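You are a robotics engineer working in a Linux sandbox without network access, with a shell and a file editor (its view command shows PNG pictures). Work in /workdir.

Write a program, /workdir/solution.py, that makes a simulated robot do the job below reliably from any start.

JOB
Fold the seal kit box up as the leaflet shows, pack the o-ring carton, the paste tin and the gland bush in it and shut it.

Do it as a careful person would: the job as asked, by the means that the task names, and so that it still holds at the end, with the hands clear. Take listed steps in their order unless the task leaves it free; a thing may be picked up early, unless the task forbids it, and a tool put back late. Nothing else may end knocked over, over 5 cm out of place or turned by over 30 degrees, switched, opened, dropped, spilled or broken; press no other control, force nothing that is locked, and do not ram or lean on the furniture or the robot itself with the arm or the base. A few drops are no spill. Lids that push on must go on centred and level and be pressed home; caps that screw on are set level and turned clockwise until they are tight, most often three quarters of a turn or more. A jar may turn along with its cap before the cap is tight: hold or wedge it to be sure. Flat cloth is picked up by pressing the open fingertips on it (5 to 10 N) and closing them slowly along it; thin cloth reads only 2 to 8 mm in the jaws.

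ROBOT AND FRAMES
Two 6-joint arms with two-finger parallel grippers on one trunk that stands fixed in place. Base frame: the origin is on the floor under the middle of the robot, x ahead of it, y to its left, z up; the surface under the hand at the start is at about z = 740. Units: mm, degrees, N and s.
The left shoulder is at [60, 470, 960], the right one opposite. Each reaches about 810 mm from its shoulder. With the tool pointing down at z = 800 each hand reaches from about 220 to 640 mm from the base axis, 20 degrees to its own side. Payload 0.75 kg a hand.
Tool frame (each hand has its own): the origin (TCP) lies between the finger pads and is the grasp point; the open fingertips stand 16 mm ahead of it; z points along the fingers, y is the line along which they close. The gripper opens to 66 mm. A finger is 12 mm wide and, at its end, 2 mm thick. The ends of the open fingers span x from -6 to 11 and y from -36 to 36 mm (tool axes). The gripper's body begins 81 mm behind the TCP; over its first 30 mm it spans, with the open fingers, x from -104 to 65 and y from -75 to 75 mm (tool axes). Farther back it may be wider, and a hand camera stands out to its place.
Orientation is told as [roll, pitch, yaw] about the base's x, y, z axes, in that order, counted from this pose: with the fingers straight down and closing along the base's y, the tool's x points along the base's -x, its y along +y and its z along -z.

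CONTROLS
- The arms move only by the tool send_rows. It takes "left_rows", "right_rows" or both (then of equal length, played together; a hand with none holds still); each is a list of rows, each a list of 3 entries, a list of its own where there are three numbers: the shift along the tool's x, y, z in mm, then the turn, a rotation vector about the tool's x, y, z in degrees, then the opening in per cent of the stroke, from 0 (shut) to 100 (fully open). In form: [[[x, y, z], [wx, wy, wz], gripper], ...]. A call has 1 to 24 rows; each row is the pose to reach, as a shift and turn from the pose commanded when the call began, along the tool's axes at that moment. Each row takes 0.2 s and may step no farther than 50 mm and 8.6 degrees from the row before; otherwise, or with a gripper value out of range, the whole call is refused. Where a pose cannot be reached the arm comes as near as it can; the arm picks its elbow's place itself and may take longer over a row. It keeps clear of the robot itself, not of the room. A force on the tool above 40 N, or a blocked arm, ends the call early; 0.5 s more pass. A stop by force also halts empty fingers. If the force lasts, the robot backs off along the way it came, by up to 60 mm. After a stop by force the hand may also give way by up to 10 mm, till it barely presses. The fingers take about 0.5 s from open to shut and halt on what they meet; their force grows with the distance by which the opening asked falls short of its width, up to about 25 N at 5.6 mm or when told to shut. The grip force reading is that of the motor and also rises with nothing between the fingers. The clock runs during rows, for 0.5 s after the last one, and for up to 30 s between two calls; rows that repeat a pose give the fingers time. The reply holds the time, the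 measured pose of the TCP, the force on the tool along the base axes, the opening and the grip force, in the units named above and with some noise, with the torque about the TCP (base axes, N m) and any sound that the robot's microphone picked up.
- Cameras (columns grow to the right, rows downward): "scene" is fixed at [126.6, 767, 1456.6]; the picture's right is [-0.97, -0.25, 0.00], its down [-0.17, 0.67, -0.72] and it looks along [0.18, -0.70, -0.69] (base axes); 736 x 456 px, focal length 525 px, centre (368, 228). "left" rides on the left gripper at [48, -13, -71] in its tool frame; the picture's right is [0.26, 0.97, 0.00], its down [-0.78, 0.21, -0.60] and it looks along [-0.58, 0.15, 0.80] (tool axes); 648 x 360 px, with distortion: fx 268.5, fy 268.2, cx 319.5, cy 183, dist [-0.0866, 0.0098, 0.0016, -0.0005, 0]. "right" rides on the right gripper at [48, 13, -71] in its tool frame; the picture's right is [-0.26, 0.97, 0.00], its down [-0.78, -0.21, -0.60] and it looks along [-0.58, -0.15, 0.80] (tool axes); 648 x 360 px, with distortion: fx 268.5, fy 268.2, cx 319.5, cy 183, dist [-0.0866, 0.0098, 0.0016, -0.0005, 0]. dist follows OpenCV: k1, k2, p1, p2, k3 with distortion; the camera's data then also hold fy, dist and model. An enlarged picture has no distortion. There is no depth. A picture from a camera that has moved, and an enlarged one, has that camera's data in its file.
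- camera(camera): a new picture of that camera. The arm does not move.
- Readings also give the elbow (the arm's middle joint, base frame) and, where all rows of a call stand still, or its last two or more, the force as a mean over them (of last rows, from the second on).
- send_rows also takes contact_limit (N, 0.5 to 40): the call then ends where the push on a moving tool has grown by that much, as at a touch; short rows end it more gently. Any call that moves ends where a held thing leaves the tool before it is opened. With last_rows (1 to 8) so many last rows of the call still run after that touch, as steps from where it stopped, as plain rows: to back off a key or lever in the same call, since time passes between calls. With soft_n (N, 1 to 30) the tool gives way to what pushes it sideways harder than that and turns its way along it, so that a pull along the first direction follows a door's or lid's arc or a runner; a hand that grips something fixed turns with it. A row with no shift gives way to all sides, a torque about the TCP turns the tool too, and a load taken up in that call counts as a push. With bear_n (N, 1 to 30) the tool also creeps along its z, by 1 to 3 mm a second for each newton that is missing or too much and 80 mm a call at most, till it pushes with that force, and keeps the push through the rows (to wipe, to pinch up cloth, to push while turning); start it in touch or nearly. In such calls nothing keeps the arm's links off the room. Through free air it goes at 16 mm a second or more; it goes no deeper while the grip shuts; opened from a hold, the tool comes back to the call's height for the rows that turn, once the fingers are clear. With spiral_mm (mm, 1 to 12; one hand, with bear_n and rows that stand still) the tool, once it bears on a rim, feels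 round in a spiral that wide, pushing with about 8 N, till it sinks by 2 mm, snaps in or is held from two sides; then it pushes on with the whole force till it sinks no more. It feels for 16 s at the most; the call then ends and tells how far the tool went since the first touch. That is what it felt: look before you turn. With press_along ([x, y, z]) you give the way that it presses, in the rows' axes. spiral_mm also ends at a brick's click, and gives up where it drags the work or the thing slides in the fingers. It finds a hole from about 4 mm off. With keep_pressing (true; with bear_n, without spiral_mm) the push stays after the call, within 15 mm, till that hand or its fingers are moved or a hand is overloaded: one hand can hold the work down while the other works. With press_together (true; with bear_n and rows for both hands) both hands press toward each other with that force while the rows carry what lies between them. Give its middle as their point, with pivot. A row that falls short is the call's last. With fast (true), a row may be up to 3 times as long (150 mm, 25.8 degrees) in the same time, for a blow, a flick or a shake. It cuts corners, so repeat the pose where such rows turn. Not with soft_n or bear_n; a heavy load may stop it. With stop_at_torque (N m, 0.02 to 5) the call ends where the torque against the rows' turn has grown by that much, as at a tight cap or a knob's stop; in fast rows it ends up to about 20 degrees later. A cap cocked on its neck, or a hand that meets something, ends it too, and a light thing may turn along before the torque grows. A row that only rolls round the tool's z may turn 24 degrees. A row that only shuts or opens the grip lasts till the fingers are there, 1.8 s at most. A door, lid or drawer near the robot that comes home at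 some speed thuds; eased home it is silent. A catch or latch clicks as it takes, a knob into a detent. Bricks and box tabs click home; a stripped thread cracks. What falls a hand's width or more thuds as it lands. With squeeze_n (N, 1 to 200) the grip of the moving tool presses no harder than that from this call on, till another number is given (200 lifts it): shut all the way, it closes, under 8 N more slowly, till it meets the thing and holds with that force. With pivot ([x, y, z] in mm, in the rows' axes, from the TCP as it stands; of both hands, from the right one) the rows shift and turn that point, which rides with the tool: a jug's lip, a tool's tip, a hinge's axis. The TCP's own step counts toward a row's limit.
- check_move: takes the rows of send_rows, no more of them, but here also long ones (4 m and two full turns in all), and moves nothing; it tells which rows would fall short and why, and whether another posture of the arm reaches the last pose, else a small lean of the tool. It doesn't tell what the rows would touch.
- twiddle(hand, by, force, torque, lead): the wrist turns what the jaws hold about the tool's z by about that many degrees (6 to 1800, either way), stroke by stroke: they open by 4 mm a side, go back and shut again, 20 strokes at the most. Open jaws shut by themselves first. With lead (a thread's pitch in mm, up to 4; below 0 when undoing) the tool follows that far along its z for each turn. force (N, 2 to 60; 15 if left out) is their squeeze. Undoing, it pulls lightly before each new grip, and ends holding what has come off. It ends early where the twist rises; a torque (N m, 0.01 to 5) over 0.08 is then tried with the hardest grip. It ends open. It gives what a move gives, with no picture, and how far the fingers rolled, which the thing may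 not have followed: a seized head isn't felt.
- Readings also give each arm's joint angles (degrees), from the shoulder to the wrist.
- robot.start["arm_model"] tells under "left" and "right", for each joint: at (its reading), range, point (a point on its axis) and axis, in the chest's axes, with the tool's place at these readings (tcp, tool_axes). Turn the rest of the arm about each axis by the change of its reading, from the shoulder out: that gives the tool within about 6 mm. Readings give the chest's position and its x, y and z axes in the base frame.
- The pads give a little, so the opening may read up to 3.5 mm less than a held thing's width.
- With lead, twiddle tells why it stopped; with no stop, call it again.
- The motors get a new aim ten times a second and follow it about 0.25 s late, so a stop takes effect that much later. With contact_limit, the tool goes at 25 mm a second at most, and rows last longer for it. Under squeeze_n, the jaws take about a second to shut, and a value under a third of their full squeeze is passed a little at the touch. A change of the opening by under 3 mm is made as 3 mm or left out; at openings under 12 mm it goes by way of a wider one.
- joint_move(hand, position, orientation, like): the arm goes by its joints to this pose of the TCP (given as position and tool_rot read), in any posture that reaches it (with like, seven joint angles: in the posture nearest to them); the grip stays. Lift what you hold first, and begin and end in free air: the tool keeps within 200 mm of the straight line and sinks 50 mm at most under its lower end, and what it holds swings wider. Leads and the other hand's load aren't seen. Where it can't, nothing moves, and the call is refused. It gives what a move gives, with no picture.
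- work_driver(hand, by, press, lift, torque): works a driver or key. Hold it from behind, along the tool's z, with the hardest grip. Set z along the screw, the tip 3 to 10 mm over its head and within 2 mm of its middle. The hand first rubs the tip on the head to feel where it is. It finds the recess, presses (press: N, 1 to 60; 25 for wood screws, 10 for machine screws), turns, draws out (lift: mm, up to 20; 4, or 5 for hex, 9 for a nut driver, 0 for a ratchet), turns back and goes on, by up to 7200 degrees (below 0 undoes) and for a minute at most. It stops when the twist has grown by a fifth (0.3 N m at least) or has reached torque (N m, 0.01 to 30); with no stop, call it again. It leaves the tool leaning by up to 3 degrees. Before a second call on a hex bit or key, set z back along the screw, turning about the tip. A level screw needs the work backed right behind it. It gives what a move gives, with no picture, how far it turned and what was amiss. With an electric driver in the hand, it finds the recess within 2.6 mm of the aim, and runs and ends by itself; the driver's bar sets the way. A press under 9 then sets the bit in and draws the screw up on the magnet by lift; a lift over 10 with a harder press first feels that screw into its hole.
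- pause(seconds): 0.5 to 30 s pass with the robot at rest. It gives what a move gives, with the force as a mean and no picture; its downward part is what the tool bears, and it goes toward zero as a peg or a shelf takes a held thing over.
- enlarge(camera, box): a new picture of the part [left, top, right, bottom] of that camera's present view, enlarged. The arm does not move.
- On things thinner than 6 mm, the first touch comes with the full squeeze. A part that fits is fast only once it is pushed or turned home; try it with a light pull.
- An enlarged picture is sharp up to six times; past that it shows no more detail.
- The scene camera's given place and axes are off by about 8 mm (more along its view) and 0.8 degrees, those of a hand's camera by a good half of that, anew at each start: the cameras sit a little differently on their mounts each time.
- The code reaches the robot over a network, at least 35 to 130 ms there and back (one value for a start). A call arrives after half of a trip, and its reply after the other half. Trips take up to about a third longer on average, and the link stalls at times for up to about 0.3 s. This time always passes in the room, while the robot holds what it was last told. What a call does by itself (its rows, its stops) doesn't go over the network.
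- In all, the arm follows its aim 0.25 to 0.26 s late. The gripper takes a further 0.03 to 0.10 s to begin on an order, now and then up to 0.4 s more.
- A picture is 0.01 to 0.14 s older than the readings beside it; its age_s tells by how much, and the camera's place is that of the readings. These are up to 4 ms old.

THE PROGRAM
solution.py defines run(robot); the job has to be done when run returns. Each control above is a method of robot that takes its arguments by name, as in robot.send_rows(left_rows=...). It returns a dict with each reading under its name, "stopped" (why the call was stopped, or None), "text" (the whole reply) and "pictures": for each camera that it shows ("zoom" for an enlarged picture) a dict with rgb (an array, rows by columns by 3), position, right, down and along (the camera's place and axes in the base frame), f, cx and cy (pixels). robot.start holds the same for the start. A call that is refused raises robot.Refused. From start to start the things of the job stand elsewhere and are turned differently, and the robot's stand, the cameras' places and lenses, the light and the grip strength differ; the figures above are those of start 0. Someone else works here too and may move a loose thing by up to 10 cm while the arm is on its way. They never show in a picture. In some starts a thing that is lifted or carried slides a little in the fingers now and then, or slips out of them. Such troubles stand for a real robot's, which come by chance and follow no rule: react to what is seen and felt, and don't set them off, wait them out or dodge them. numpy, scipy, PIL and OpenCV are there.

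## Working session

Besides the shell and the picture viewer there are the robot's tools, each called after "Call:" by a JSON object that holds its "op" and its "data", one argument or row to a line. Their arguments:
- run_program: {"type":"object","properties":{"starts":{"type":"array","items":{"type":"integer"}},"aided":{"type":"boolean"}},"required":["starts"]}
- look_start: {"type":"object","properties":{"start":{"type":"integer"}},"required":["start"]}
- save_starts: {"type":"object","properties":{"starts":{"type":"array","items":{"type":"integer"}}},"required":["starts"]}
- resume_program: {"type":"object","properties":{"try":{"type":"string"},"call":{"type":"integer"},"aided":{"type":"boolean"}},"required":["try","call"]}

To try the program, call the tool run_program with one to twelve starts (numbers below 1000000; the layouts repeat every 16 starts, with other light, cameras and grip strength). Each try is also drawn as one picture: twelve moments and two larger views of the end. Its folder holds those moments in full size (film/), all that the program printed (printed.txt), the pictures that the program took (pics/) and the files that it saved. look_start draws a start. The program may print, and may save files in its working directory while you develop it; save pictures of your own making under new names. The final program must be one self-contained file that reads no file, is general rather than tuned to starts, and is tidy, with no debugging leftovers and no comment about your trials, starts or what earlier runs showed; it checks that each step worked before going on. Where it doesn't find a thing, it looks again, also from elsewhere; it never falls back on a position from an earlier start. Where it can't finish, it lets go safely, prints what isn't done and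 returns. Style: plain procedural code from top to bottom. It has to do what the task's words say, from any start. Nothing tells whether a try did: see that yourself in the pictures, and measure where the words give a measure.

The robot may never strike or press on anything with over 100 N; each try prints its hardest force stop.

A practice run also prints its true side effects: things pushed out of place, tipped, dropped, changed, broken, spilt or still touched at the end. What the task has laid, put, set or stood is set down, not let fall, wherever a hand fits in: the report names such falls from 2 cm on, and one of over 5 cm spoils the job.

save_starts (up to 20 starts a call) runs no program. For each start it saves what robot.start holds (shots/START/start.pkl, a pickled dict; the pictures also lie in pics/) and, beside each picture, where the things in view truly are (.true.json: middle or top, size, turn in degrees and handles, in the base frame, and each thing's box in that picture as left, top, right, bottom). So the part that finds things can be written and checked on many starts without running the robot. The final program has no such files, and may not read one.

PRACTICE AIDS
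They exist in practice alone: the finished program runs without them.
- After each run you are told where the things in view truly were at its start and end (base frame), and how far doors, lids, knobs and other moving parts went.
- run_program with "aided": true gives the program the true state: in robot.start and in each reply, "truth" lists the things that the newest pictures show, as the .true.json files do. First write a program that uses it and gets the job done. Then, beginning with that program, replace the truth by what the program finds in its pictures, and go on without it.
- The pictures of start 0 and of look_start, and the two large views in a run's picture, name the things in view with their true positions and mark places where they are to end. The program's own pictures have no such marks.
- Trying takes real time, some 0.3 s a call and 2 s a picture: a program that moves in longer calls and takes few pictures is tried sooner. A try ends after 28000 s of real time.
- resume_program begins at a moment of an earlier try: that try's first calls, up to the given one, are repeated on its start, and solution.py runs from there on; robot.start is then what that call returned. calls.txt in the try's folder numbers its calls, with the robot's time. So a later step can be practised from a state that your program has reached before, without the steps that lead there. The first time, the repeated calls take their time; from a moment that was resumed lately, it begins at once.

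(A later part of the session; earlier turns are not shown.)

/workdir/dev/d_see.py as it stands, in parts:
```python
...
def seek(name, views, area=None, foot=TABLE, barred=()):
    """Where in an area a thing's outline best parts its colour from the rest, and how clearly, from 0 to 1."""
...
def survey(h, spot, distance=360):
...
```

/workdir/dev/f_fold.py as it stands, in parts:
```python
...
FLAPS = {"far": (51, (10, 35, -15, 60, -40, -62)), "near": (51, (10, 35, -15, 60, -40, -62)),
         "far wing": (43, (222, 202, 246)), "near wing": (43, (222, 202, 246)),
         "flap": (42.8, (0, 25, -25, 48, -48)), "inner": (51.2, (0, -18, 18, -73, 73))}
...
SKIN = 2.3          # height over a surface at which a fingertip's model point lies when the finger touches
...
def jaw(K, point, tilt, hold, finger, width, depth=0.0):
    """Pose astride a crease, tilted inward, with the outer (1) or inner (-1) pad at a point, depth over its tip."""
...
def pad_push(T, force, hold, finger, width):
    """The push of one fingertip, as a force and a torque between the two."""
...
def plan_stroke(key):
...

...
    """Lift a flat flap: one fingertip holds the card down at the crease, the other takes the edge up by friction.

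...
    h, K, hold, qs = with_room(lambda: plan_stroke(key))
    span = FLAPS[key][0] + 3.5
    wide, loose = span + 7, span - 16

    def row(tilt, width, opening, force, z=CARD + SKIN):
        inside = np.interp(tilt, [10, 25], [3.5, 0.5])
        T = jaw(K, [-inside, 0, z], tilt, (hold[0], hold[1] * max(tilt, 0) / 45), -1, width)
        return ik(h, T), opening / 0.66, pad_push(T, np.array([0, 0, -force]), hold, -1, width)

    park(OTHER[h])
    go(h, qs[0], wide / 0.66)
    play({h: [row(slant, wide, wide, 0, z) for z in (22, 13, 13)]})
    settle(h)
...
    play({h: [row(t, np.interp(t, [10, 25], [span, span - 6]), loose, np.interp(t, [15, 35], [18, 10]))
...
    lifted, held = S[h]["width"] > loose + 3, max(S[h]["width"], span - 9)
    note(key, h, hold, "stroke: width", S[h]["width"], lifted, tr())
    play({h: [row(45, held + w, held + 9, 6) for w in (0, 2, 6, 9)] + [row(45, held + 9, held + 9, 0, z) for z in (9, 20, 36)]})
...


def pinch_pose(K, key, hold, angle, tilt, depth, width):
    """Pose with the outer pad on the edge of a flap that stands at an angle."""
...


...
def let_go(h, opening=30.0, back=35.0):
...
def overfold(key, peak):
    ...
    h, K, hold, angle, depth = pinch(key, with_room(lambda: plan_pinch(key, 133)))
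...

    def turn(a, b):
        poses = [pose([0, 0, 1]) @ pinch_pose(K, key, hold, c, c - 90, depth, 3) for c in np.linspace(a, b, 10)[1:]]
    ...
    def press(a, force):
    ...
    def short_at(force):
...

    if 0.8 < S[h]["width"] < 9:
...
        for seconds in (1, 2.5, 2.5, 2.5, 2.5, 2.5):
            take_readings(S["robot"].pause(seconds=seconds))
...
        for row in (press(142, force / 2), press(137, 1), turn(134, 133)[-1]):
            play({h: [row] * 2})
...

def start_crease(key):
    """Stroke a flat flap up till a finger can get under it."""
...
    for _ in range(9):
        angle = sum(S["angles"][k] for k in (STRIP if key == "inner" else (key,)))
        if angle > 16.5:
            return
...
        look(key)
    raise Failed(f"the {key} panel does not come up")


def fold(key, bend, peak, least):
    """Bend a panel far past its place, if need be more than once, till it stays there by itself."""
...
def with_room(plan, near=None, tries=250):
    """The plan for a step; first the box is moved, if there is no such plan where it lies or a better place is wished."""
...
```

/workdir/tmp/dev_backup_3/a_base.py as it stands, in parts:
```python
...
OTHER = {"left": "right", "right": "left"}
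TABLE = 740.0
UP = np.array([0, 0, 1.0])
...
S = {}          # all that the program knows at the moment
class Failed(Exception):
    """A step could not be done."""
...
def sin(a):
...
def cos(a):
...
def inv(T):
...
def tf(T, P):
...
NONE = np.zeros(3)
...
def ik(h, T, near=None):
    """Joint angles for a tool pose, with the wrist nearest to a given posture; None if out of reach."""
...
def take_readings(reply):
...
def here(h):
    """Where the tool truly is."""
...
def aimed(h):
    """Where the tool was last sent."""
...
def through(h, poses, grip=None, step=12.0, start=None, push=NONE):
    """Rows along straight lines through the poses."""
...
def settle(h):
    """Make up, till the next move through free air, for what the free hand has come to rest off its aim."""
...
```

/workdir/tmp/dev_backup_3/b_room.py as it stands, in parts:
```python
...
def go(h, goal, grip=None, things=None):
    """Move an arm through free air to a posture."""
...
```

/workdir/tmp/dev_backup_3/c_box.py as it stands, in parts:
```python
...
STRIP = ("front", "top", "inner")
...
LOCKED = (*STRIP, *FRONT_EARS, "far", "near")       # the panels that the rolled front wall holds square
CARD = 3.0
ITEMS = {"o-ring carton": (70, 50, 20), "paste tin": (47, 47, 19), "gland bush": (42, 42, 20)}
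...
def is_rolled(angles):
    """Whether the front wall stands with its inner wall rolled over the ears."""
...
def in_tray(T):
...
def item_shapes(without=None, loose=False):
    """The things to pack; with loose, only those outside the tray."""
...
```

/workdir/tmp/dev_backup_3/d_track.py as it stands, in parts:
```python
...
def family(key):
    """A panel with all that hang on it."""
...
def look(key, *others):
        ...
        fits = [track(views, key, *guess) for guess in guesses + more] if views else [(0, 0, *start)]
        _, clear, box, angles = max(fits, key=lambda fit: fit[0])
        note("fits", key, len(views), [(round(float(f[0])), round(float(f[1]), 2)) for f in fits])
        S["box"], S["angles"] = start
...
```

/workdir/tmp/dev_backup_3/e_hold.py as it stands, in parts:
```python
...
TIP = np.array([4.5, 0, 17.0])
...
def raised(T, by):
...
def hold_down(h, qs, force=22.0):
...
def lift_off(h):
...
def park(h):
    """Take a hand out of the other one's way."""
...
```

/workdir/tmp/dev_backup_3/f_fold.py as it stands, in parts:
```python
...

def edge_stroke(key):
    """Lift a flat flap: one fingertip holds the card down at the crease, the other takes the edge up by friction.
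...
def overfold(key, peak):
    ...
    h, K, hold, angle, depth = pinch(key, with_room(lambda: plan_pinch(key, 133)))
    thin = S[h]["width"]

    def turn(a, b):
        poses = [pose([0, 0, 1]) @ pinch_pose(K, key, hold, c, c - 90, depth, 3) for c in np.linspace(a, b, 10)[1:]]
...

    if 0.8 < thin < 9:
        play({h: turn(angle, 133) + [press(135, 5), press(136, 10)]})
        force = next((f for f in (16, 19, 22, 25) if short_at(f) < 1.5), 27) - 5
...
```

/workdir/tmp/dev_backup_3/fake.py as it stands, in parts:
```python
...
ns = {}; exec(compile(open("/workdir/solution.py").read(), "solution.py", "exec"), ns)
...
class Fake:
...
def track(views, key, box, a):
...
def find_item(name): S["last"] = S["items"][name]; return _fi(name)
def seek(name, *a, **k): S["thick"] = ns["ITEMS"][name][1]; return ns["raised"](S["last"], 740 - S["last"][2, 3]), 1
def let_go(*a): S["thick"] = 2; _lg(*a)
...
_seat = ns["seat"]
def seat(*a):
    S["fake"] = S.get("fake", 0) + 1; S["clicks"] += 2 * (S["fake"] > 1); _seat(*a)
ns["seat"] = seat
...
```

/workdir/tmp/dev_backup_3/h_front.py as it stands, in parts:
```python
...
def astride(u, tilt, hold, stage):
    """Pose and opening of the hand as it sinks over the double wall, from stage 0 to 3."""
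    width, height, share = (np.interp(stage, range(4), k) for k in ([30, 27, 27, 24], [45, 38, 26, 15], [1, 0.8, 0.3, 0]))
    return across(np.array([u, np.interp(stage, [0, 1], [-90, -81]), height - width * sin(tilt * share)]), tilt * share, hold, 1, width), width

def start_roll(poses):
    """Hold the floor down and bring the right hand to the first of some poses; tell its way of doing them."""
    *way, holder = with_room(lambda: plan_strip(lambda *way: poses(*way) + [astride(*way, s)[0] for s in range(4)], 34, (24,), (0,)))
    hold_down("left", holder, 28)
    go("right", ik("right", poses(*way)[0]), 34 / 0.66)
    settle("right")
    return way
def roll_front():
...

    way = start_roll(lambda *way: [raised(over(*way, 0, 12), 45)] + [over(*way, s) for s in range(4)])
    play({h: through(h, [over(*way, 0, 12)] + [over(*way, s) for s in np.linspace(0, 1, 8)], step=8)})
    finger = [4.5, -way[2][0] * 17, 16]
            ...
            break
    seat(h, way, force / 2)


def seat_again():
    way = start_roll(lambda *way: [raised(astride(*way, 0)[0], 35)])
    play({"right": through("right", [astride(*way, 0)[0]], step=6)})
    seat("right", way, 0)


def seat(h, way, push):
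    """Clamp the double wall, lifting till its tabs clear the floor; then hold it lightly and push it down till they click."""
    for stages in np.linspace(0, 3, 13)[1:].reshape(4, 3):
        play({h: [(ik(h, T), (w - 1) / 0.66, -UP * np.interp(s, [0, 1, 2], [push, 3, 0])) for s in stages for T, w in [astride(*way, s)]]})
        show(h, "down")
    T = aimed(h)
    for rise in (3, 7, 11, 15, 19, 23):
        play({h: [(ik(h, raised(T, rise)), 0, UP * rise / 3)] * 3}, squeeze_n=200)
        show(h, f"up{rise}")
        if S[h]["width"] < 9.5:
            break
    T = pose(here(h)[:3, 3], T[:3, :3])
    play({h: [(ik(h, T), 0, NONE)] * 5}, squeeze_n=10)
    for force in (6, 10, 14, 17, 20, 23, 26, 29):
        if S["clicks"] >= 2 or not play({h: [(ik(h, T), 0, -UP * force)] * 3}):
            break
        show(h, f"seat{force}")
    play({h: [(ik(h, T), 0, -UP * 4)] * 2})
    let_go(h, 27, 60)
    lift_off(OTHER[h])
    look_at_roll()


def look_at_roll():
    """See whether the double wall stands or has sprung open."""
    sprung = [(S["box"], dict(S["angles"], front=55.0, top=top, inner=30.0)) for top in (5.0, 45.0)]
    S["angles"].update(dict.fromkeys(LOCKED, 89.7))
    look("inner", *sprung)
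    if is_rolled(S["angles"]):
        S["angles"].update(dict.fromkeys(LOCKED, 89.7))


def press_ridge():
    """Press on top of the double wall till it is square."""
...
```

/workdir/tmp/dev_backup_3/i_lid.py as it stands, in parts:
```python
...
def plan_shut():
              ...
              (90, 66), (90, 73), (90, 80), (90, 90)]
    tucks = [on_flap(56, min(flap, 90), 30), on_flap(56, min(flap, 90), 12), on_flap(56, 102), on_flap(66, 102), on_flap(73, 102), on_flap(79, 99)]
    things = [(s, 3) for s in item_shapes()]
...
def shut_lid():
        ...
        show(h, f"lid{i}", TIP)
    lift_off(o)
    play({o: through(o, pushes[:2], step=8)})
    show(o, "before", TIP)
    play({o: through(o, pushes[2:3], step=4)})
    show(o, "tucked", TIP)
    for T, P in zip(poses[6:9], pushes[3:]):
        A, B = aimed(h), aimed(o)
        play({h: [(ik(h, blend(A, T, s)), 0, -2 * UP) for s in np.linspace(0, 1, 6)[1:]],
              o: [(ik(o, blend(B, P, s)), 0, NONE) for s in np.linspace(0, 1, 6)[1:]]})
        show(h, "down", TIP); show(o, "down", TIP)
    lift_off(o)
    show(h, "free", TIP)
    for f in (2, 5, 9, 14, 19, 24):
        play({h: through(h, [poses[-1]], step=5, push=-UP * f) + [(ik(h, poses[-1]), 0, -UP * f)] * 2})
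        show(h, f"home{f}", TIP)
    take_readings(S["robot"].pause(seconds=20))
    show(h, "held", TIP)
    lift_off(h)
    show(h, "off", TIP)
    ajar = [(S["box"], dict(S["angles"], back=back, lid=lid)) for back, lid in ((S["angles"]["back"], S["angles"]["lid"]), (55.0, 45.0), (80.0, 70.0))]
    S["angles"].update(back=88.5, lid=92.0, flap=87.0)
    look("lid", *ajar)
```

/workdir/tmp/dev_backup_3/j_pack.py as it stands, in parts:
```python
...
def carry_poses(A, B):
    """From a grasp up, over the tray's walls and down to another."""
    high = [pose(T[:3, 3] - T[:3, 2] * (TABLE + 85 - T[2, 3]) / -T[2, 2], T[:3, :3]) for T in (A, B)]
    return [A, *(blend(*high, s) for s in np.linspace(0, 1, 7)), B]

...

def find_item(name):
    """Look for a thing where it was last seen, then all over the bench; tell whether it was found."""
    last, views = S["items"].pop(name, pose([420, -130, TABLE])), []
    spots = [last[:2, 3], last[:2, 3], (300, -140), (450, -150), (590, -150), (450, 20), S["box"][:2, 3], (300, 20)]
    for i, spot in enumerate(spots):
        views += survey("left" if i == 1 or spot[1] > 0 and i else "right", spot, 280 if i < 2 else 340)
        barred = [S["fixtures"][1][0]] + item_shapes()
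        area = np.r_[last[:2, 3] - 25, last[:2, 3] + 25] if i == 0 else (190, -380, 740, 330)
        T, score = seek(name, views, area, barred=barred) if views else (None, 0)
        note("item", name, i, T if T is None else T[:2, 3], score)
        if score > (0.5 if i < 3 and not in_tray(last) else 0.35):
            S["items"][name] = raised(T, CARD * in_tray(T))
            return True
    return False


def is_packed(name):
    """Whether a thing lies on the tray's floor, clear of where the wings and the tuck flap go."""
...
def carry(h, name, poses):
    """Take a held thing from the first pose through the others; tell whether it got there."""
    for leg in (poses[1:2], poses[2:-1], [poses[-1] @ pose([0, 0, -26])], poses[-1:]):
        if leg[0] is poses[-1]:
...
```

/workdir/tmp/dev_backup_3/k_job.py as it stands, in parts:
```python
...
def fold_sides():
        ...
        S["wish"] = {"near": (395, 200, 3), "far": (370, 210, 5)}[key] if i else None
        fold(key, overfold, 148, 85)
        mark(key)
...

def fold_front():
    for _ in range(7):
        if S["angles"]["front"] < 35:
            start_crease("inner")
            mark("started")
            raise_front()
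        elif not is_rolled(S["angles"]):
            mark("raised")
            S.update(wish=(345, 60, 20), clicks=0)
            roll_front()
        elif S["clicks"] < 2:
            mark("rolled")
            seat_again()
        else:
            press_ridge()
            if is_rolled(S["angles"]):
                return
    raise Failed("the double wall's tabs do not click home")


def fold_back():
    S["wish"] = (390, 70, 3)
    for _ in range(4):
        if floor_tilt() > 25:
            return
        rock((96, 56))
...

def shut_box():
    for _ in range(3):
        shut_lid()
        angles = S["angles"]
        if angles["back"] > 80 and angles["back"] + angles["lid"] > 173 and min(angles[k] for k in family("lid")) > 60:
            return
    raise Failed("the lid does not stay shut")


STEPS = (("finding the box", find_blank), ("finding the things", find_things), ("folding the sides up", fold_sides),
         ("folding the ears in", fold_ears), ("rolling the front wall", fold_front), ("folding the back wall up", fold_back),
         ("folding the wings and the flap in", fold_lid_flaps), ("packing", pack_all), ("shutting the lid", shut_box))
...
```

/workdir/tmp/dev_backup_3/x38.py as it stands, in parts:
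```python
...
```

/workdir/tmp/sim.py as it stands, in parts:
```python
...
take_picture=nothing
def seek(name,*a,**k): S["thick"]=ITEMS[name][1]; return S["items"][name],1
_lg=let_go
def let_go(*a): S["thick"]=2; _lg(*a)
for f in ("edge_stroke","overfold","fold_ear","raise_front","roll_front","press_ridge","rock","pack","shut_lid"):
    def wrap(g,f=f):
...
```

```bash
cd /workdir && cat > tmp/ed.py <<'EOF'
def sub(f, a, b):
    f = "/workdir/dev/" + f; s = open(f).read(); assert s.count(a) == 1, (f, s.count(a), a); open(f, "w").write(s.replace(a, b))
def between(f, a, b, new):
    """Replace from the line starting with a up to (not including) b."""
    f = "/workdir/dev/" + f; s = open(f).read(); assert s.count(a) == 1, (f, s.count(a), a)
    i = s.index(a); j = s.index(b, i + 1) if b else len(s); open(f, "w").write(s[:i] + new + s[j:])
EOF
python3 - <<'EOF'
exec(open("/workdir/tmp/ed.py").read())
between("f_fold.py", "def edge_stroke(key):", "def pinch_pose(", '''def edge_stroke(key, slant):
    """Lift a flat flap: one fingertip holds the card down at the crease, the other takes the edge up by friction.

    Tells whether the edge stayed on the finger to the end, and the hand's slant for a next try."""
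    h, K, hold, qs = with_room(lambda: plan_stroke(key))
    span = FLAPS[key][0] + 3.5
    wide, loose = span + 7, span - 16

    def row(tilt, width, opening, force, z=CARD + SKIN):
        inside = np.interp(tilt, [10, 25], [3.5, 0.5])
        T = jaw(K, [-inside, 0, z], tilt, (hold[0], hold[1] * max(tilt, 0) / 45), -1, width)
        return ik(h, T), opening / 0.66, pad_push(T, np.array([0, 0, -force]), hold, -1, width)

    park(OTHER[h])
    go(h, qs[0], wide / 0.66)
    play({h: [row(slant, wide, wide, 0, z) for z in (22, 13, 13)]})
    settle(h)
    play({h: [row(slant, wide, wide, f, z) for f, z in ((0, 9), (2, 5.3), (8, 5.3), (18, 5.3))]})
    play({h: [row(slant, w, loose, 18) for w in np.linspace(wide, span, 5)] + [row(slant, span, loose, 18)] * 2}, squeeze_n=12)
    slid = span - S[h]["width"]
    skated = tf(inv(K) @ here(h), [4.5, hold[0] * S[h]["width"] / 2, 16])[0] < span - 12
    note("caught", S[h]["width"], "of", span, "slant", slant, "skated", skated, tr(), (inv(K) @ here(h))[:3, 3] - (inv(K) @ aimed(h))[:3, 3])
    if slid > 12:
        play({h: [row(slant, span, loose, f, z) for f, z in ((9, 5.3), (2, 5.3), (0, 9), (0, 20), (0, 32))]})
        return False, slant + (-0.8 if skated else 1.0)
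    play({h: [row(t, np.interp(t, [10, 25], [span, span - 6]), loose, np.interp(t, [15, 35], [18, 10]))
              for t in np.linspace(slant, 45, 15)[1:]]}, squeeze_n=12)
    lifted, held = S[h]["width"] > loose + 3, max(S[h]["width"], span - 9)
    note(key, h, hold, "stroke: width", S[h]["width"], lifted, tr())
    play({h: [row(45, held + w, held + 9, 6) for w in (0, 2, 6, 9)] + [row(45, held + 9, held + 9, 0, z) for z in (9, 20, 36)]})
    return lifted, slant + 0.5 * (slid > 6)


''')
between("f_fold.py", "def start_crease(key):", "def fold(key,", '''def start_crease(key):
    """Stroke a flat flap up till a finger can get under it."""
    slant = -2.8
    for _ in range(9):
        angle = sum(S["angles"][k] for k in (STRIP if key == "inner" else (key,)))
        if angle > 16.5:
            return
        lifted, slant = edge_stroke(key, slant)
        if not lifted and angle < 6 and key != "inner":
            slant = edge_stroke(key, slant)[1]
        look(key)
    raise Failed(f"the {key} panel does not come up")


''')
sub("f_fold.py", '''    thin = S[h]["width"]

    def turn''', '''    thin = min(S[h]["width"], 2.2)

    def turn''')
between("f_fold.py", "    if 0.8 < thin < 9:\n        play({h: turn(angle", "        for row in (press(142", '''    if 0.8 < S[h]["width"] < 9:
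        play({h: turn(angle, 133) + [press(135, 4), press(136, 7)]})
        force = min(18, next((f for f in (10, 13, 16, 19, 22, 25) if short_at(f) < 1.5), 25) - 4)
        for seconds in (1, 2.5, 2.5, 2.5, 2.5, 2.5):
            take_readings(S["robot"].pause(seconds=seconds))
            force = max(2, force + np.clip(short_at(force) + 1, -3, 0))
''')
EOF
sed -n '/^def overfold/,/^def start_crease/p' dev/f_fold.py
```

```text
def overfold(key, peak):
    """Turn a flap over in the fingers, press it on down till its crease sets, and ease it back."""
    start_crease(key)
    h, K, hold, angle, depth = pinch(key, with_room(lambda: plan_pinch(key, 133)))
    thin = min(S[h]["width"], 2.2)

    def turn(a, b):
        poses = [pose([0, 0, 1]) @ pinch_pose(K, key, hold, c, c - 90, depth, 3) for c in np.linspace(a, b, 10)[1:]]
        return [(ik(h, T), 0, NONE) for T in poses]

    def press(a, force):
        tilt = np.interp(a, [133, 147, 165], [43, 39, 33])
        point = ry(-a) @ [FLAPS[key][0] - depth, 0, -1.5] + [0, 0, 1.5]
        return ik(h, jaw(K, point, tilt, hold, 1, 3 + depth * sin(a - 90 - tilt))), 0, -UP * force

    def short_at(force):
        play({h: [press(peak, force)] * 2}, squeeze_n=10)
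        along = (inv(K) @ here(h))[:3, 2]
        short = peak - 90 - np.degrees(np.arctan2(along[0], -along[2]) + np.arctan2(S[h]["width"] - thin + 0.5, depth))
        note("pressed", round(force, 1), S[h]["width"], round(peak - short, 1), S[h]["force"], tr())
        return short

    if 0.8 < S[h]["width"] < 9:
        play({h: turn(angle, 133) + [press(135, 4), press(136, 7)]})
        force = min(18, next((f for f in (10, 13, 16, 19, 22, 25) if short_at(f) < 1.5), 25) - 4)
        for seconds in (1, 2.5, 2.5, 2.5, 2.5, 2.5):
            take_readings(S["robot"].pause(seconds=seconds))
            force = max(2, force + np.clip(short_at(force) + 1, -3, 0))
        for row in (press(142, force / 2), press(137, 1), turn(134, 133)[-1]):
            play({h: [row] * 2})
        play({h: turn(133, 93)}, squeeze_n=200)
        S["angles"].update({k: -13.0 for k in family(key)}, **{key: KEEPS * peak})
    let_go(h)


def start_crease(key):
```

```bash
cd /workdir && python3 - <<'EOF'
exec(open("/workdir/tmp/ed.py").read())
sub("h_front.py", "[30, 27, 27, 24], [45, 38, 26, 15]", "[30, 27, 27, 26], [45, 38, 26, 15]")
sub("h_front.py", '''def start_roll(poses):
    """Hold the floor down and bring the right hand to the first of some poses; tell its way of doing them."""
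    *way, holder = with_room(lambda: plan_strip(lambda *way: poses(*way) + [astride(*way, s)[0] for s in range(4)], 34, (24,), (0,)))
    hold_down("left", holder, 28)
    go("right", ik("right", poses(*way)[0]), 34 / 0.66)
''', '''def start_roll(poses, width):
    """Hold the floor down and bring the right hand to the first of some poses; tell its way of doing them."""
    *way, holder = with_room(lambda: plan_strip(lambda *way: poses(*way) + [astride(*way, s)[0] for s in range(4)], 34, (24,), (0,)))
    hold_down("left", holder, 28)
    go("right", ik("right", poses(*way)[0]), width / 0.66)
''')
sub("h_front.py", "+ [over(*way, s) for s in range(4)])\n", "+ [over(*way, s) for s in range(4)], 34)\n")
between("h_front.py", "    seat(h, way, force / 2)", "def look_at_roll():", '''    seat(h, way, force / 2)


def roll_again():
    """With the outer finger behind its ridge, bring a front wall that has sprung half open upright, and roll it anew."""
    h, start = "right", S["angles"]["front"]

    def behind(u, tilt, hold, angle, out=0.0):
        ridge, slope = tf(panel_poses(np.eye(4), {"front": angle})["front"], [u, -133, -out]), max(angle, 50)
        return across(ridge + 14 * np.array([0, cos(slope), -sin(slope)]), 40, hold, 1, 66)

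    def before(*way):
        return pose(-18 * S["box"][:3, 1]) @ behind(*way, start)

    way = start_roll(lambda *way: [raised(before(*way), 45), before(*way), behind(*way, start), behind(*way, 93)], 66)
    play({h: through(h, [before(*way)] + [behind(*way, a) for a in np.linspace(start, 93, 9)], step=8)})
    show(h, "upright")
    for share in np.linspace(0, 1, 9)[1:]:
        width, tilt = 66 - 38 * share, 40 - 21 * share
        T = across(np.array([way[0], -80.5, 39 - 10 * share]), tilt, way[2], 1, width)
        play({h: [(ik(h, T), width / 0.66, -UP * 6 * share)] * 2})
        show(h, "again")
    seat(h, way, 5, 1)


def clamp(h, way):
    """Sink the fingers deep astride the double wall and shut them, lifting till its tabs clear the floor; tell whether it closed."""
    T, width = astride(*way, 3)
    for force in (0, 5, 10, 14, 18, 22):
        play({h: [(ik(h, T), (width - 1) / 0.66, -UP * force)] * 3})
        show(h, f"sink{force}")
        if tf(inv(S["box"]) @ here(h), TIP)[2] < 21:
            break
    for rise in (3, 7, 11, 15, 19, 23):
        play({h: [(ik(h, raised(T, rise)), 0, UP * rise / 3)] * 3}, squeeze_n=200)
        show(h, f"up{rise}")
        if S[h]["width"] < 9.5:
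            return S[h]["width"] > 5
    return False


def seat(h, way, push, first=0):
    """Clamp the double wall; then hold it lightly and push it down till its tabs click."""
    for stages in np.linspace(first, 3, 13)[1:].reshape(4, 3):
        play({h: [(ik(h, T), (w - 1) / 0.66, -UP * np.interp(s, [0, 1, 3], [push, 3, 0])) for s in stages for T, w in [astride(*way, s)]]})
        show(h, "down")
    astride_it = tf(inv(S["box"]) @ here(h), TIP)[2] < 42
    if astride_it and any(clamp(h, way) for _ in range(3)):
        T = pose(here(h)[:3, 3], aimed(h)[:3, :3])
        play({h: [(ik(h, T), 0, NONE)] * 5}, squeeze_n=10)
        for force in (6, 10, 14, 17, 20, 23, 26, 29):
            if S["clicks"] >= 2 or not play({h: [(ik(h, T), 0, -UP * force)] * 3}):
                break
            show(h, f"seat{force}")
        play({h: [(ik(h, T), 0, -UP * 4)] * 2})
    let_go(h, 27, 60)
    lift_off(OTHER[h])
    look_at_roll()


''')
sub("h_front.py", '''    if is_rolled(S["angles"]):
        S["angles"].update(dict.fromkeys(LOCKED, 89.7))
''', '''    if is_rolled(S["angles"]):
        S["angles"].update(dict.fromkeys(LOCKED, 89.7))
    else:
        S["clicks"] = 0
''')
between("k_job.py", "def fold_front():", "def fold_back():", '''def fold_front():
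    silent = 0
    for _ in range(9):
        angles = S["angles"]
        silent += is_rolled(angles) and S["clicks"] < 2
        if is_rolled(angles) and (S["clicks"] >= 2 or silent > 2):
            press_ridge()
            if is_rolled(S["angles"]):
                return
        elif angles["top"] + angles["inner"] > 65 and angles["front"] > 20:
            mark("sprung")
            S["wish"] = (345, 60, 20)
            roll_again()
        elif angles["front"] < 35:
            start_crease("inner")
            mark("started")
            raise_front()
        else:
            mark("raised")
            S.update(wish=(345, 60, 20), clicks=0)
            roll_front()
    raise Failed("the double wall's tabs do not click home")


''')
sub("k_job.py", "fold(key, overfold, 148, 85)", "fold(key, overfold, 149, 85)")
# vertical carrying
sub("j_pack.py", '''    high = [pose(T[:3, 3] - T[:3, 2] * (TABLE + 85 - T[2, 3]) / -T[2, 2], T[:3, :3]) for T in (A, B)]
''', '''    high = [raised(T, TABLE + 85 - T[2, 3]) for T in (A, B)]
''')
sub("j_pack.py", "[poses[-1] @ pose([0, 0, -26])], poses[-1:]", "[raised(poses[-1], 24)], poses[-1:]")
between("j_pack.py", "def find_item(name):", "def is_packed(name):", '''def find_item(name):
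    """Look for a thing where it was last seen, then all over the bench; tell whether it was found."""
    last, views = S["items"].get(name, pose([420, -130, TABLE])), []
    spots = [last[:2, 3], last[:2, 3], (300, -140), (450, -150), (590, -150), (450, 20), S["box"][:2, 3], (300, 20)]
    for i, spot in enumerate(spots):
        views += survey("left" if i == 1 or spot[1] > 0 and i else "right", spot, 280 if i < 2 else 340)
        barred = [S["fixtures"][1][0]] + item_shapes(name)
        area = np.r_[last[:2, 3] - 25, last[:2, 3] + 25] if i == 0 else (190, -380, 740, 330)
        T, score = seek(name, views, area, barred=barred) if views else (None, 0)
        note("item", name, i, T if T is None else T[:2, 3], score)
        if score > (0.45 if i < 3 and not in_tray(last) else 0.3):
            S["items"][name] = raised(T, CARD * in_tray(T))
            return True
    return False


''')
EOF
sed -n '/^def move_item/,/^def put_aside/p' dev/j_pack.py | head -5
```

```text
def move_item(name, h, poses, end):
    """Take a thing and set it down elsewhere; if it meets something on the way, it is put back."""
    start = S["items"][name]
    park(OTHER[h])
    go(h, ik(h, poses[0] @ pose([0, 0, -60])), 100)
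```

```bash
cd /workdir && python3 - <<'EOF'
exec(open("/workdir/tmp/ed.py").read())
sub("i_lid.py", "on_flap(56, 102), on_flap(66, 102), on_flap(73, 102), on_flap(79, 99)]", "on_flap(56, 113), on_flap(66, 113), on_flap(73, 113), on_flap(78, 107)]")
between("i_lid.py", "    lift_off(o)\n    show(h, \"free\", TIP)", None, '''    lift_off(o)
    show(h, "free", TIP)
    home = here(h)[2, 3] - aimed(h)[2, 3] < 6 and press_home(h, poses[-1])
    lift_off(h)
    show(h, "off", TIP)
    look_at_lid(home)


def press_home(h, T):
    """Press the lid down and keep it there till its creases set; tell whether it went home."""
    push = S["box"][:3, :3] @ [0, -0.15, -1]
    for force in (2, 5, 9, 14, 19, 24):
        moving = play({h: through(h, [T], step=5, push=force * push) + [(ik(h, T), 0, force * push)] * 2})
        show(h, f"home{force}", TIP)
        if not moving or here(h)[2, 3] - T[2, 3] > 12:
            return False
    take_readings(S["robot"].pause(seconds=20))
    show(h, "held", TIP)
    return here(h)[2, 3] - T[2, 3] < 4


def look_at_lid(home):
    """See whether the lid is down or has sprung open."""
    before = S["angles"]
    guesses = [dict(before, back=88.5, lid=92.0, flap=87.0), dict(before, back=80.0, lid=70.0), before, dict(before, back=52.0, lid=45.0)]
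    S["angles"] = guesses.pop(0 if home else -1)
    look("lid", *[(S["box"], angles) for angles in guesses])


def is_shut():
    """Whether the lid lies level on the tray, with nothing of what is packed to be seen."""
    angles, middle = S["angles"], S["box"][:2, 3]
    if angles["back"] < 80 or angles["back"] + angles["lid"] < 173 or min(angles[k] for k in family("lid")) < 60:
        return False
    views = survey("right", middle, 300) + survey("left", middle, 300)
    scores = [seek(name, views, np.r_[middle - 90, middle + 90])[1] for name in list(ITEMS)[:2] if views]
    note("shut?", scores, tr())
    return max(scores, default=0) < 0.2
''')
between("k_job.py", "def shut_box():", "STEPS = ", '''def shut_box():
    for _ in range(4):
        shut_lid()
        if is_shut():
            return
        if S["angles"]["back"] + S["angles"]["lid"] > 173:
            look_at_lid(False)
    raise Failed("the lid does not stay shut")


''')
sub("d_track.py", '''        _, clear, box, angles = max(fits, key=lambda fit: fit[0])
''', '''        slid = pose(max(fits, key=lambda fit: fit[0])[2][:3, 3] * [1, 1, 0] - start[0][:3, 3] * [1, 1, 0])
        if others and key != "back" and np.linalg.norm(slid[:2, 3]) > 6:
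            fits += [track(views, key, slid @ box, angles) for box, angles in guesses]
        _, clear, box, angles = max(fits, key=lambda fit: fit[0])
''')
EOF
python3 - <<'EOF'
s=open("/workdir/dev/fake.py").read()
s=s.replace('def seek(name, *a, **k): S["thick"] = ns["ITEMS"][name][1]; return ns["raised"](S["last"], 740 - S["last"][2, 3]), 1','def seek(name, *a, **k): S["thick"] = ns["ITEMS"][name][1] * (S["angles"]["lid"] < 50); return ns["raised"](S["last"], 740 - S["last"][2, 3]), float(S["angles"]["lid"] < 50)')
s=s.replace('S["clicks"] += 2 * (S["fake"] > 1); _seat(*a)','S["clicks"] += 2 * (S["fake"] > 1); S["thick"] = 8.5; _seat(*a)\n    if S["fake"] == 1: S["angles"].update(front=52, top=41, inner=48)')
open("/workdir/dev/fake.py","w").write(s)
s=open("/workdir/tmp/sim.py").read()
s=s.replace('def seek(name,*a,**k): S["thick"]=ITEMS[name][1]; return S["items"][name],1','def seek(name,*a,**k): S["thick"]=ITEMS[name][1]*(S["angles"]["lid"]<50); return S["items"][name],float(S["angles"]["lid"]<50)\n_seat=seat\ndef seat(*a):\n    S["fake"]=S.get("fake",0)+1; S["clicks"]+=2; S["thick"]=8.5; _seat(*a)\n    if S["fake"]==1: S["angles"].update(front=52,top=41,inner=48)')
s=s.replace('"roll_front",','"roll_front","roll_again",')
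open("/workdir/tmp/sim.py","w").write(s)
EOF
python3 dev/mk.py dev/x38.py && timeout 300 python3 dev/fake.py 12
```

```text
MARK pack_all call 536 t 0.0
MARK shut_box call 573 t 0.0
DONE
calls 574
```

```bash
cd /workdir && (timeout 560 python3 tmp/sim.py 0 1 2 3 4 5 6 7 > tmp/o1.txt 2>&1 & timeout 560 python3 tmp/sim.py 8 9 10 11 12 13 14 15 > tmp/o2.txt 2>&1; wait); cat tmp/o1.txt tmp/o2.txt | cut -c1-330
```

```text
0 ok 12s [edge_s:n>[395, 200],3] [fold_e:fbe>[370, 210],5] [roll_f>[360, 60],20] [rock>[390, 70],3]
1 ok 23s [edge_s:n>[395, 220],3] [fold_e:fbe>[370, 210],5] [roll_f>[345, 100],26] [rock>[390, 110],3] [pack:oc>[350, 75],20]
2 ok 11s [edge_s:n>[395, 200],3] [fold_e:fbe>[370, 210],5] [roll_f>[330, 80],14] [rock>[390, 70],3]
3 ok 14s [edge_s:n>[395, 200],3] [fold_e:fbe>[370, 210],5] [roll_f>[360, 60],20] [rock>[390, 70],3]
4 ok 17s [edge_s:n>[380, 200],3] [edge_s:n>[380, 240],9] [fold_e:fbe>[370, 210],5] [roll_f>[360, 60],20] [rock>[375, 70],3] [edge_s:fw>[374, 70],9] [edge_s:nw>[390, 70],3]
5 ok 14s [edge_s:n>[395, 200],3] [fold_e:fbe>[370, 210],5] [roll_f>[360, 60],20] [rock>[390, 70],3] [pack:oc>[350, 55],8]
6 ok 19s [edge_s:n>[380, 200],3] [edge_s:n>[395, 200],-3] [fold_e:fbe>[370, 210],5] [fold_e:nfe>[355, 210],-1] [roll_f>[360, 60],20] [rock>[375, 70],3] [edge_s:nw>[390, 70],3]
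7 ok 37s [edge_s:n>[395, 240],3] [fold_e:fbe>[370, 230],5] [raise_>[370, 230],-1] [roll_f>[315, 140],14] [rock>[390, 110],-9] [aside o-ring carton [260, -210]] [pack:oc>[350, 55],8]
8 ok 15s [edge_s:n>[380, 200],9] [roll_f>[360, 60],20] [rock>[375, 70],3] [edge_s:fw>[360, 70],3] [edge_s:fw>[344, 70],3] [edge_s:nw>[359, 70],-3] [edge_s:nw>[374, 70],-3]
9 ok 35s [edge_s:f>[385, 210],11] [fold_e:fbe>[370, 210],5] [roll_f>[390, 80],20] [rock>[420, 70],3] [pack:oc>[410, 35],14]
10 ok 16s [edge_s:n>[395, 200],3] [fold_e:fbe>[370, 210],5] [roll_f>[360, 60],20] [rock>[390, 70],3]
11 ok 12s [edge_s:n>[395, 200],3] [fold_e:fbe>[370, 210],5] [roll_f>[345, 80],14] [rock>[390, 70],3]
12 ok 12s [edge_s:n>[395, 200],3] [fold_e:fbe>[370, 210],5] [roll_f>[360, 60],20] [rock>[390, 70],3]
13 ok 12s [edge_s:n>[395, 200],3] [fold_e:fbe>[370, 210],5] [roll_f>[360, 60],20] [rock>[390, 70],3]
14 ok 16s [edge_s:n>[380, 220],3] [edge_s:n>[395, 219],-3] [fold_e:fbe>[370, 210],5] [roll_f>[345, 100],26] [rock>[375, 90],3] [edge_s:nw>[390, 90],3] [pack:oc>[350, 75],8]
15 ok 11s [edge_s:n>[395, 200],3] [fold_e:fbe>[370, 210],5] [roll_f>[360, 80],26] [rock>[405, 70],3]
```

```bash
cd /workdir && cat > dev/x41.py <<'EOF'
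def run(robot):
    restore(robot, 3000); S["clicks"] = 0; steps(4)
EOF
python3 dev/mk.py dev/x41.py 064_start98 look17
```

```text
resume call 382
```

Call:
{"op": "resume_program", "data": {
  "try": "064_start98",
  "call": 382,
  "aided": true
}}

```text
start 98: the program ran to its end; ended at 1974 s after 479 calls; force stops 0; side effects: none; picture: runs/067_start98/film.png
truly, at the start (base frame, mm): seal kit box middle [367.0, 116.0, 741.0], turned 32.0 degrees; o-ring carton middle [477.0, -101.0, 750.0], turned -79.0 degrees; seal kit box inside top [366.0, 118.0, 743.0], turned 32.0 degrees; paste tin middle [578.0, -107.0, 749.0], turned -140.0 degrees; gland bush middle [300.0, -82.0, 750.0], turned -5.0 degrees; jack ram middle [432.0, -207.0, 820.0], turned -90.0 degrees; wiper ring middle [344.0, -209.0, 769.0], turned -90.0 degrees; oil tank middle [512.0, -217.0, 808.0], turned -90.0 degrees; top nut middle [424.0, -299.0, 771.0], turned -90.0 degrees; tank o-ring middle [332.0, -304.0, 769.0], turned -90.0 degrees; jack parts board middle [424.0, -259.0, 755.0], turned -90.0 degrees; ram cylinder middle [516.0, -307.0, 805.0], turned -90.0 degrees; seal kit box left front ear middle [329.0, -34.0, 741.0], turned to -0.0 degrees (shut 90.0, open 0.0); seal kit box left side middle [272.0, 57.0, 741.0], turned to 0.0 degrees (shut 90.0, open 0.0); seal kit box left back ear middle [215.0, 147.0, 741.0], turned to 0.0 degrees (shut 90.0, open 0.0); seal kit box inner wall middle [454.0, -23.0, 741.0], turned to -0.0 degrees (shut 90.0, open 0.0)
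truly, at the end (base frame, mm): seal kit box middle [372.0, 84.0, 741.0], turned -4.0 degrees; seal kit box inside top [372.0, 86.0, 743.0], turned -4.0 degrees; tank o-ring middle [332.0, -304.0, 769.0], turned -90.0 degrees; jack ram middle [432.0, -207.0, 820.0], turned -90.0 degrees; top nut middle [424.0, -299.0, 771.0], turned -90.0 degrees; ram cylinder middle [516.0, -307.0, 805.0], turned -90.0 degrees; wiper ring middle [344.0, -209.0, 769.0], turned -90.0 degrees; jack parts board middle [424.0, -259.0, 755.0], turned -90.0 degrees; oil tank middle [512.0, -217.0, 808.0], turned -90.0 degrees; jack base middle [439.0, -490.0, 788.0], turned -90.0 degrees; clevis pin middle [330.0, -662.0, 775.0], turned -90.0 degrees; seal kit box left back ear middle [319.0, 167.0, 767.0], turned to 89.5 degrees (shut 90.0, open 0.0); pump plunger middle [452.0, -658.0, 786.0], turned -90.0 degrees; seal kit box back wall middle [377.0, 167.0, 767.0], turned to 87.7 degrees (shut 90.0, open 0.0); pump lever middle [390.0, -692.0, 771.0], turned -90.0 degrees
truly, parts that move: seal kit box left front ear turns from 90 (shut) to 0 (open) degrees: -0 at the start, -66.5 to 148 on the way, 89.6 at the end; seal kit box left side turns from 90 (shut) to 0 (open) degrees: 0 at the start, 0 to 159 on the way, 89.9 at the end; seal kit box left back ear turns from 90 (shut) to 0 (open) degrees: 0 at the start, -66.9 to 148.8 on the way, 89.5 at the end; seal kit box inner wall turns from 90 (shut) to 0 (open) degrees: -0 at the start, -0.1 to 110 on the way, 90.7 at the end; seal kit box back wall turns from 90 (shut) to 0 (open) degrees: -0 at the start, -1.3 to 90.5 on the way, 87.7 at the end; seal kit box right side turns from 90 (shut) to 0 (open) degrees: -0 at the start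, -0 to 152.5 on the way, 89.9 at the end; seal kit box front wall turns from 90 (shut) to 0 (open) degrees: -0 at the start, -2.5 to 90.6 on the way, 89.4 at the end; seal kit box right back ear turns from 90 (shut) to 0 (open) degrees: 0 at the start, -46 to 147.6 on the way, 89.5 at the end
DONE
```

```bash
cd /workdir && cat > tmp/n.sh <<'EOF'
#!/bin/bash
# n.sh RUN PATTERN [width]: filtered notes
grep -E "$2" /workdir/runs/$1/notes.txt | sed -E 's/(nearB|farB|nearF|farF)=[-0-9.]+ //g; s/ t None//; s/ tilt -?0.0//; s/  +/ /g' | cut -c1-${3:-180}
EOF
chmod +x tmp/n.sh; tmp/n.sh 067_start98 "^#[0-9]+ (upright|again|down r|sink|up|seat|tucked|free|home|held|off|down l)|SOUND|TROUBLE|stopped|shut\?|^item|^over|^grasp|^carried|^caught|stroke:" 170 | sed -E 's/(near|far)=[-0-9.]+ //g' | head -90
```

```text
#399 upright r at [ 1.1 -62. 60.5] err [ 1.1 -6.2 0.3] F [-9.6 -7.3 1.7] w 66.0 | front=87.6 inner=38.3 top=55.6 box [343.0, 83.0, 741.0] 19.0 t0
#400 again r at [ 2.3 -62.2 57. ] err [ 2.3 -6.1 0.7] F [-8.9 -7.7 3.6] w 61.2 | front=88.6 inner=38.3 top=55.6 box [343.0, 83.0, 741.0] 19.0 t0
#401 again r at [ 3.2 -63.4 52.2] err [ 3.2 -6.1 -0.4] F [-8.3 -6.7 2.9] w 56.6 | front=88.7 inner=38.2 top=55.5 box [343.0, 83.0, 741.0] 19.0 t0
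#402 again r at [ 3.8 -66.3 47. ] err [ 3.8 -7.7 -2. ] F [-7.9 -7.1 2.9] w 51.7 | front=85.8 inner=38.2 top=55.5 box [343.0, 83.0, 741.0] 19.0 t0
#403 again r at [ 3.7 -66.7 43.5] err [ 3.7 -6.7 -2.1] F [-8.8 -7.4 3.5] w 47.1 | front=87.5 inner=38.2 top=59.6 box [343.0, 83.0, 741.0] 19.0 t0
#404 again r at [ 2.8 -67.9 40.1] err [ 2.8 -6.2 -2.2] F [-7.3 -5.8 2.8] w 42.2 | front=88.2 inner=40.8 top=65.6 box [343.0, 83.0, 741.0] 19.0 t0
#405 again r at [ 2.7 -69.7 36.1] err [ 2.7 -6.3 -3.1] F [-6.7 -7.1 3.4] w 36.1 | front=89.0 inner=45.5 top=73.0 box [343.0, 83.0, 741.0] 19.0 t0
#406 again r at [ 2.6 -71.3 33. ] err [ 2.6 -6. -3.3] F [-7.3 -7.1 3.5] w 32.5 | front=89.1 inner=48.2 top=80.0 box [343.0, 83.0, 741.0] 19.0 t0
#407 again r at [ 2.4 -74. 30.7] err [ 2.4 -6.7 -2.9] F [-6.4 -6.7 6. ] w 27.0 | front=87.5 inner=54.6 top=85.8 box [343.0, 83.0, 741.0] 19.0 t0
#408 down r at [ 2.1 -72.6 30.2] err [ 2.1 -4.8 1.3] F [-9.5 -9.4 4.9] w 26.7 | front=90.5 inner=53.4 top=87.7 box [343.0, 83.0, 741.0] 19.0 t0
#409 down r at [ 2.7 -72. 28.5] err [ 2.7 -4.4 4.2] F [-10.1 -10.2 5.1] w 26.8 | front=90.5 inner=53.3 top=90.1 box [343.0, 83.0, 741.0] 19.0 t0
#410 down r at [ 3.4 -72.2 26.6] err [ 3.4 -4.4 6.9] F [-10.2 -9.4 6.6] w 26.7 | front=90.5 inner=53.8 top=92.1 box [343.0, 83.0, 741.0] 19.0 t0
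#411 down r at [ 5. -72.7 23. ] err [ 5. -4.7 8. ] F [-11.1 -11.2 6. ] w 26.0 | front=90.5 inner=56.9 top=94.1 box [343.0, 83.0, 741.0] 19.0 t0
#412 sink0 r at [ 5. -72.7 22.9] err [ 5. -4.7 7.9] F [-10.8 -11.2 5.8] w 25.9 | front=90.5 inner=56.9 top=94.1 box [343.0, 83.0, 741.0] 19.0 t0
stopped: stopped in row 3 (right hand): the held thing left the tool; the commanded pose is now the measured one
#414 sink5 r at [ 1.6 -74.4 14.1] err [ 1.6 -6.4 -0.9] F [-6.8 -9.2 2.7] w 22.8 | front=88.8 inner=66.6 top=94.0 box [343.0, 83.0, 741.0] 19.0 t0
#415 up3 r at [ 1.8 -75.8 15.2] err [ 1.8 -7.8 -2.8] F [ 4.4 0.2 -9.7] w 19.2 | front=89.1 inner=83.1 top=82.4 box [343.0, 83.0, 742.0] 19.0 t0
#416 up7 r at [ 2.3 -76.8 15.4] err [ 2.3 -8.8 -6.6] F [ 6. 0.3 -12.1] w 17.3 | front=88.9 inner=89.8 top=78.4 box [343.0, 84.0, 742.0] 20.0 t1
#417 up11 r at [ 2.8 -80.5 17.2] err [ 2.8 -12.5 -8.8] F [ 0.7 -2.8 -14.7] w 8.5 | back=0.8 front=90.1 inner=110.0 top=70.0 box [343.0, 84.0, 743.0] 20
#419 seat6 r at [ 2.1 -80.5 15.2] err [-0.7 -0.3 -2. ] F [-4.3 -3.1 2.7] w 8.7 | front=90.0 inner=109.8 top=70.3 box [343.0, 84.0, 741.0] 20.0 t0
#420 seat10 r at [ 2.2 -80.4 15.2] err [-0.7 -0.3 -2. ] F [0.9 2.1 7.8] w 8.7 | front=90.0 inner=109.3 top=70.8 box [343.0, 84.0, 741.0] 20.0 t0
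#421 seat14 r at [ 2.2 -80.4 14.2] err [-0.6 -0.2 -3. ] F [-5.5 -2.1 10.6] w 8.8 | front=89.7 inner=103.2 top=77.2 box [343.0, 84.0, 741.0] 20.0 t0
 SOUND 422 heard: click, click
#422 seat17 r at [ 2.3 -80.3 13.8] err [-0.6 -0.1 -3.4] F [ 1.6 2.5 14.4] w 8.8 | front=89.6 inner=100.2 top=80.2 box [343.0, 84.0, 741.0] 20.0 t0
#444 held r at [ -0. -77.8 54.4] err [-0. -0.8 -2.9] F [-3.9 -1.6 29.7] w 0.0 | front=89.4 inner=88.4 top=90.8 box [342.0, 84.0, 742.0] 20.0 t0
caught 45.8 of 46.5 slant -2.8 skated False back=39.7 farW=1.3 box [390.0, 99.0, 794.0] 2.0 t40 [ 3. -0.2 -0. ]
far wing left (1, 0) stroke: width 31.1 False back=39.4 farW=4.8 box [389.0, 99.0, 793.0] 2.0 t39
caught 46.0 of 46.5 slant -2.8 skated False back=39.2 farW=5.6 box [389.0, 99.0, 793.0] 3.0 t39 [0.5 1.1 0.1]
far wing left (1, 0) stroke: width 29.1 False back=38.9 farW=7.4 box [389.0, 98.0, 793.0] 3.0 t39
caught 48.4 of 46.5 slant -2.8 skated False back=38.8 farW=7.9 box [389.0, 98.0, 793.0] 3.0 t39 [0.4 0.5 0. ]
far wing left (1, 0) stroke: width 39.3 True back=38.5 farW=52.0 box [388.0, 98.0, 792.0] 4.0 t39
caught 31.5 of 46.5 slant -2.8 skated False back=36.2 farW=92.9 top=89.3 box [375.0, 100.0, 789.0] 1.0 t36 [1.2 0.1 0.1]
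caught 30.9 of 46.5 slant -1.7999999999999998 skated False back=35.8 nearW=0.7 farW=92.8 top=89.3 box [373.0, 98.0, 789.0] 0.0 t36 [ 1.2 -1.2 -0. ]
caught 40.0 of 46.5 slant -0.7999999999999998 skated False back=35.6 nearW=0.8 farW=92.8 top=89.3 box [370.0, 98.0, 789.0] 0.0 t36 [ 5.8 -3.5 -1.6]
near wing left (1, 0) stroke: width 39.6 True back=35.6 nearW=45.7 farW=92.8 top=89.3 box [370.0, 98.0, 789.0] 0.0 t36
caught 39.3 of 46.3 slant -2.8 skated False back=35.4 nearW=89.7 lid=-1.3 farW=92.9 box [374.0, 104.0, 788.0] -4.0 t34 [ 8.8 -2.8 -0.2]
flap left (1, 0) stroke: width 29.2 False back=35.4 nearW=89.7 lid=-0.6 flap=3.6 farW=92.9 box [374.0, 105.0, 788.0] -4.0 t35
caught 43.6 of 46.3 slant -2.3 skated False back=35.5 nearW=89.7 lid=-0.8 flap=4.1 farW=92.9 box [374.0, 104.0, 788.0] -4.0 t35 [ 5.5 -1.5 -0.5]
flap left (1, 0) stroke: width 38.4 True back=35.5 nearW=89.7 flap=50.7 farW=92.9 box [374.0, 103.0, 789.0] -4.0 t36
item o-ring carton 0 [ 478. -104.] 0.7211201
over o-ring carton [ 0.6 -0.6] 0.74999595
grasp o-ring carton 49.1
carried 49.1 True
item o-ring carton 0 [393.8 63.8] 0.6780094
item paste tin 0 [ 579.2 -110. ] 0.7405218
over paste tin [ 0.8 -0.8] 0.7497853
grasp paste tin 45.8
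carried 45.8 True
item paste tin 0 [334.4 81. ] 0.46534032
item gland bush 0 [301. -84.] 0.6412381
over gland bush [-0.3 -1.6] 0.5567484
grasp gland bush 41.3
carried 41.3 True
item gland bush 0 [363.6 124.9] 0.62947094
#837 tucked r at [ 2. -53.6 122.2] err [2. 2.4 5.4] F [-3.5 -8.5 2.7] w 0.0 | front=89.4 inner=90.7 nearW=89.7 lid=61.2 flap=91.9 farW=92.9 top=88.5 bo
#838 down l at [ 0.1 -28.7 107.9] err [0.1 1.7 0.8] F [-5.1 6.2 2.1] w 0.0 | front=89.4 inner=90.7 nearW=89.7 lid=71.4 flap=91.9 farW=92.7 top=88.5 box
#838 down r at [ 3.6 -63.5 95.4] err [3.6 1.6 3.6] F [ 0.3 -0.6 3.2] w 0.0 | front=89.4 inner=90.7 nearW=89.7 lid=71.4 flap=91.9 farW=92.7 top=88.5 box
#839 down l at [ 0.2 -34.9 93.8] err [0.2 1.3 0.8] F [-4.8 5.2 2.5] w 0.0 | front=89.4 inner=90.7 nearW=89.7 lid=77.5 flap=92.2 farW=92.4 top=88.5 box 
#839 down r at [ 3.3 -68.1 78.5] err [3.3 0.8 4.8] F [-0.2 -0.2 3.5] w 0.0 | front=89.4 inner=90.7 nearW=89.7 lid=77.5 flap=92.2 farW=92.4 top=88.5 box
#840 down l at [ 1.8 -41.1 80.3] err [ 1.8 -0.7 1.9] F [-4.1 3.8 3. ] w 0.0 | front=89.4 inner=90.7 nearW=89.7 lid=82.8 flap=92.9 farW=92.4 top=88.5 bo
#840 down r at [ 2.9 -71.1 65.1] err [2.9 1.5 4.3] F [1.3 0.1 2.1] w 0.0 | front=89.4 inner=90.7 nearW=89.7 lid=82.8 flap=92.9 farW=92.4 top=88.5 box [
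#841 free l at [ 1.9 -41.3 80.1] err [ 1.9 -0.9 1.7] F [-4.7 4.1 4.3] w 0.0 | front=89.4 inner=90.7 nearW=89.7 lid=82.9 flap=92.9 farW=92.4 top=88.5 bo
#842 home2 l at [ 2. -43.8 57.4] err [ 2. -0.8 0.6] F [-5.1 6.2 2.4] w 0.0 | front=89.4 inner=90.7 nearW=89.7 lid=92.3 flap=87.4 farW=92.4 top=88.5 box
#843 home5 l at [ 1.3 -42.6 53.4] err [ 1.3 0.4 -3.4] F [ 0.2 -0.2 3.1] w 0.0 | front=89.4 inner=90.7 nearW=89.7 lid=94.2 flap=85.5 farW=92.4 top=88.5 
#844 home9 l at [ 0.9 -42.2 51.9] err [ 0.9 0.8 -4.9] F [ 2.6 -1.6 8.4] w 0.0 | front=89.4 inner=90.7 nearW=89.7 lid=94.8 flap=85.0 farW=92.4 top=88.5 
#845 home14 l at [ 0.8 -42.1 51.9] err [ 0.8 0.9 -4.9] F [ 3.2 -0.1 12.4] w 0.0 | front=89.4 inner=90.7 nearW=89.7 lid=94.8 flap=84.9 farW=92.4 top=88.
#846 home19 l at [ 0.9 -42.1 51.8] err [ 0.9 0.9 -5. ] F [ 2.1 0.5 18.3] w 0.0 | front=89.4 inner=90.7 nearW=89.7 lid=94.8 flap=84.9 farW=92.4 top=88.5
#847 home24 l at [ 0.9 -42.1 51.9] err [ 0.9 0.9 -4.9] F [ 0.8 1.3 22.6] w 0.0 | front=89.4 inner=90.7 nearW=89.7 lid=94.8 flap=84.9 farW=92.4 top=88.5
#848 held l at [ 0.8 -42.5 51.8] err [ 0.8 0.5 -5. ] F [ 1.2 1.4 23.3] w 0.0 | front=89.4 inner=90.7 nearW=89.7 lid=94.4 flap=85.4 farW=92.4 top=88.5 b
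#849 off l at [ -0.8 -27.5 90.1] err [-0.8 0.8 1.6] F [ 5.3 -6.1 -3.4] w 0.0 | front=89.4 inner=90.7 nearW=89.7 lid=94.6 flap=85.2 farW=92.4 top=88.5 b
shut? [np.float32(0.005028994), np.float32(0.01695869)] back=87.7 inner=90.7 nearW=89.7 lid=94.6 flap=85.2 farW=92.4 top=88.5 box [372.0, 84.0, 741.0] -4.0 t0
```

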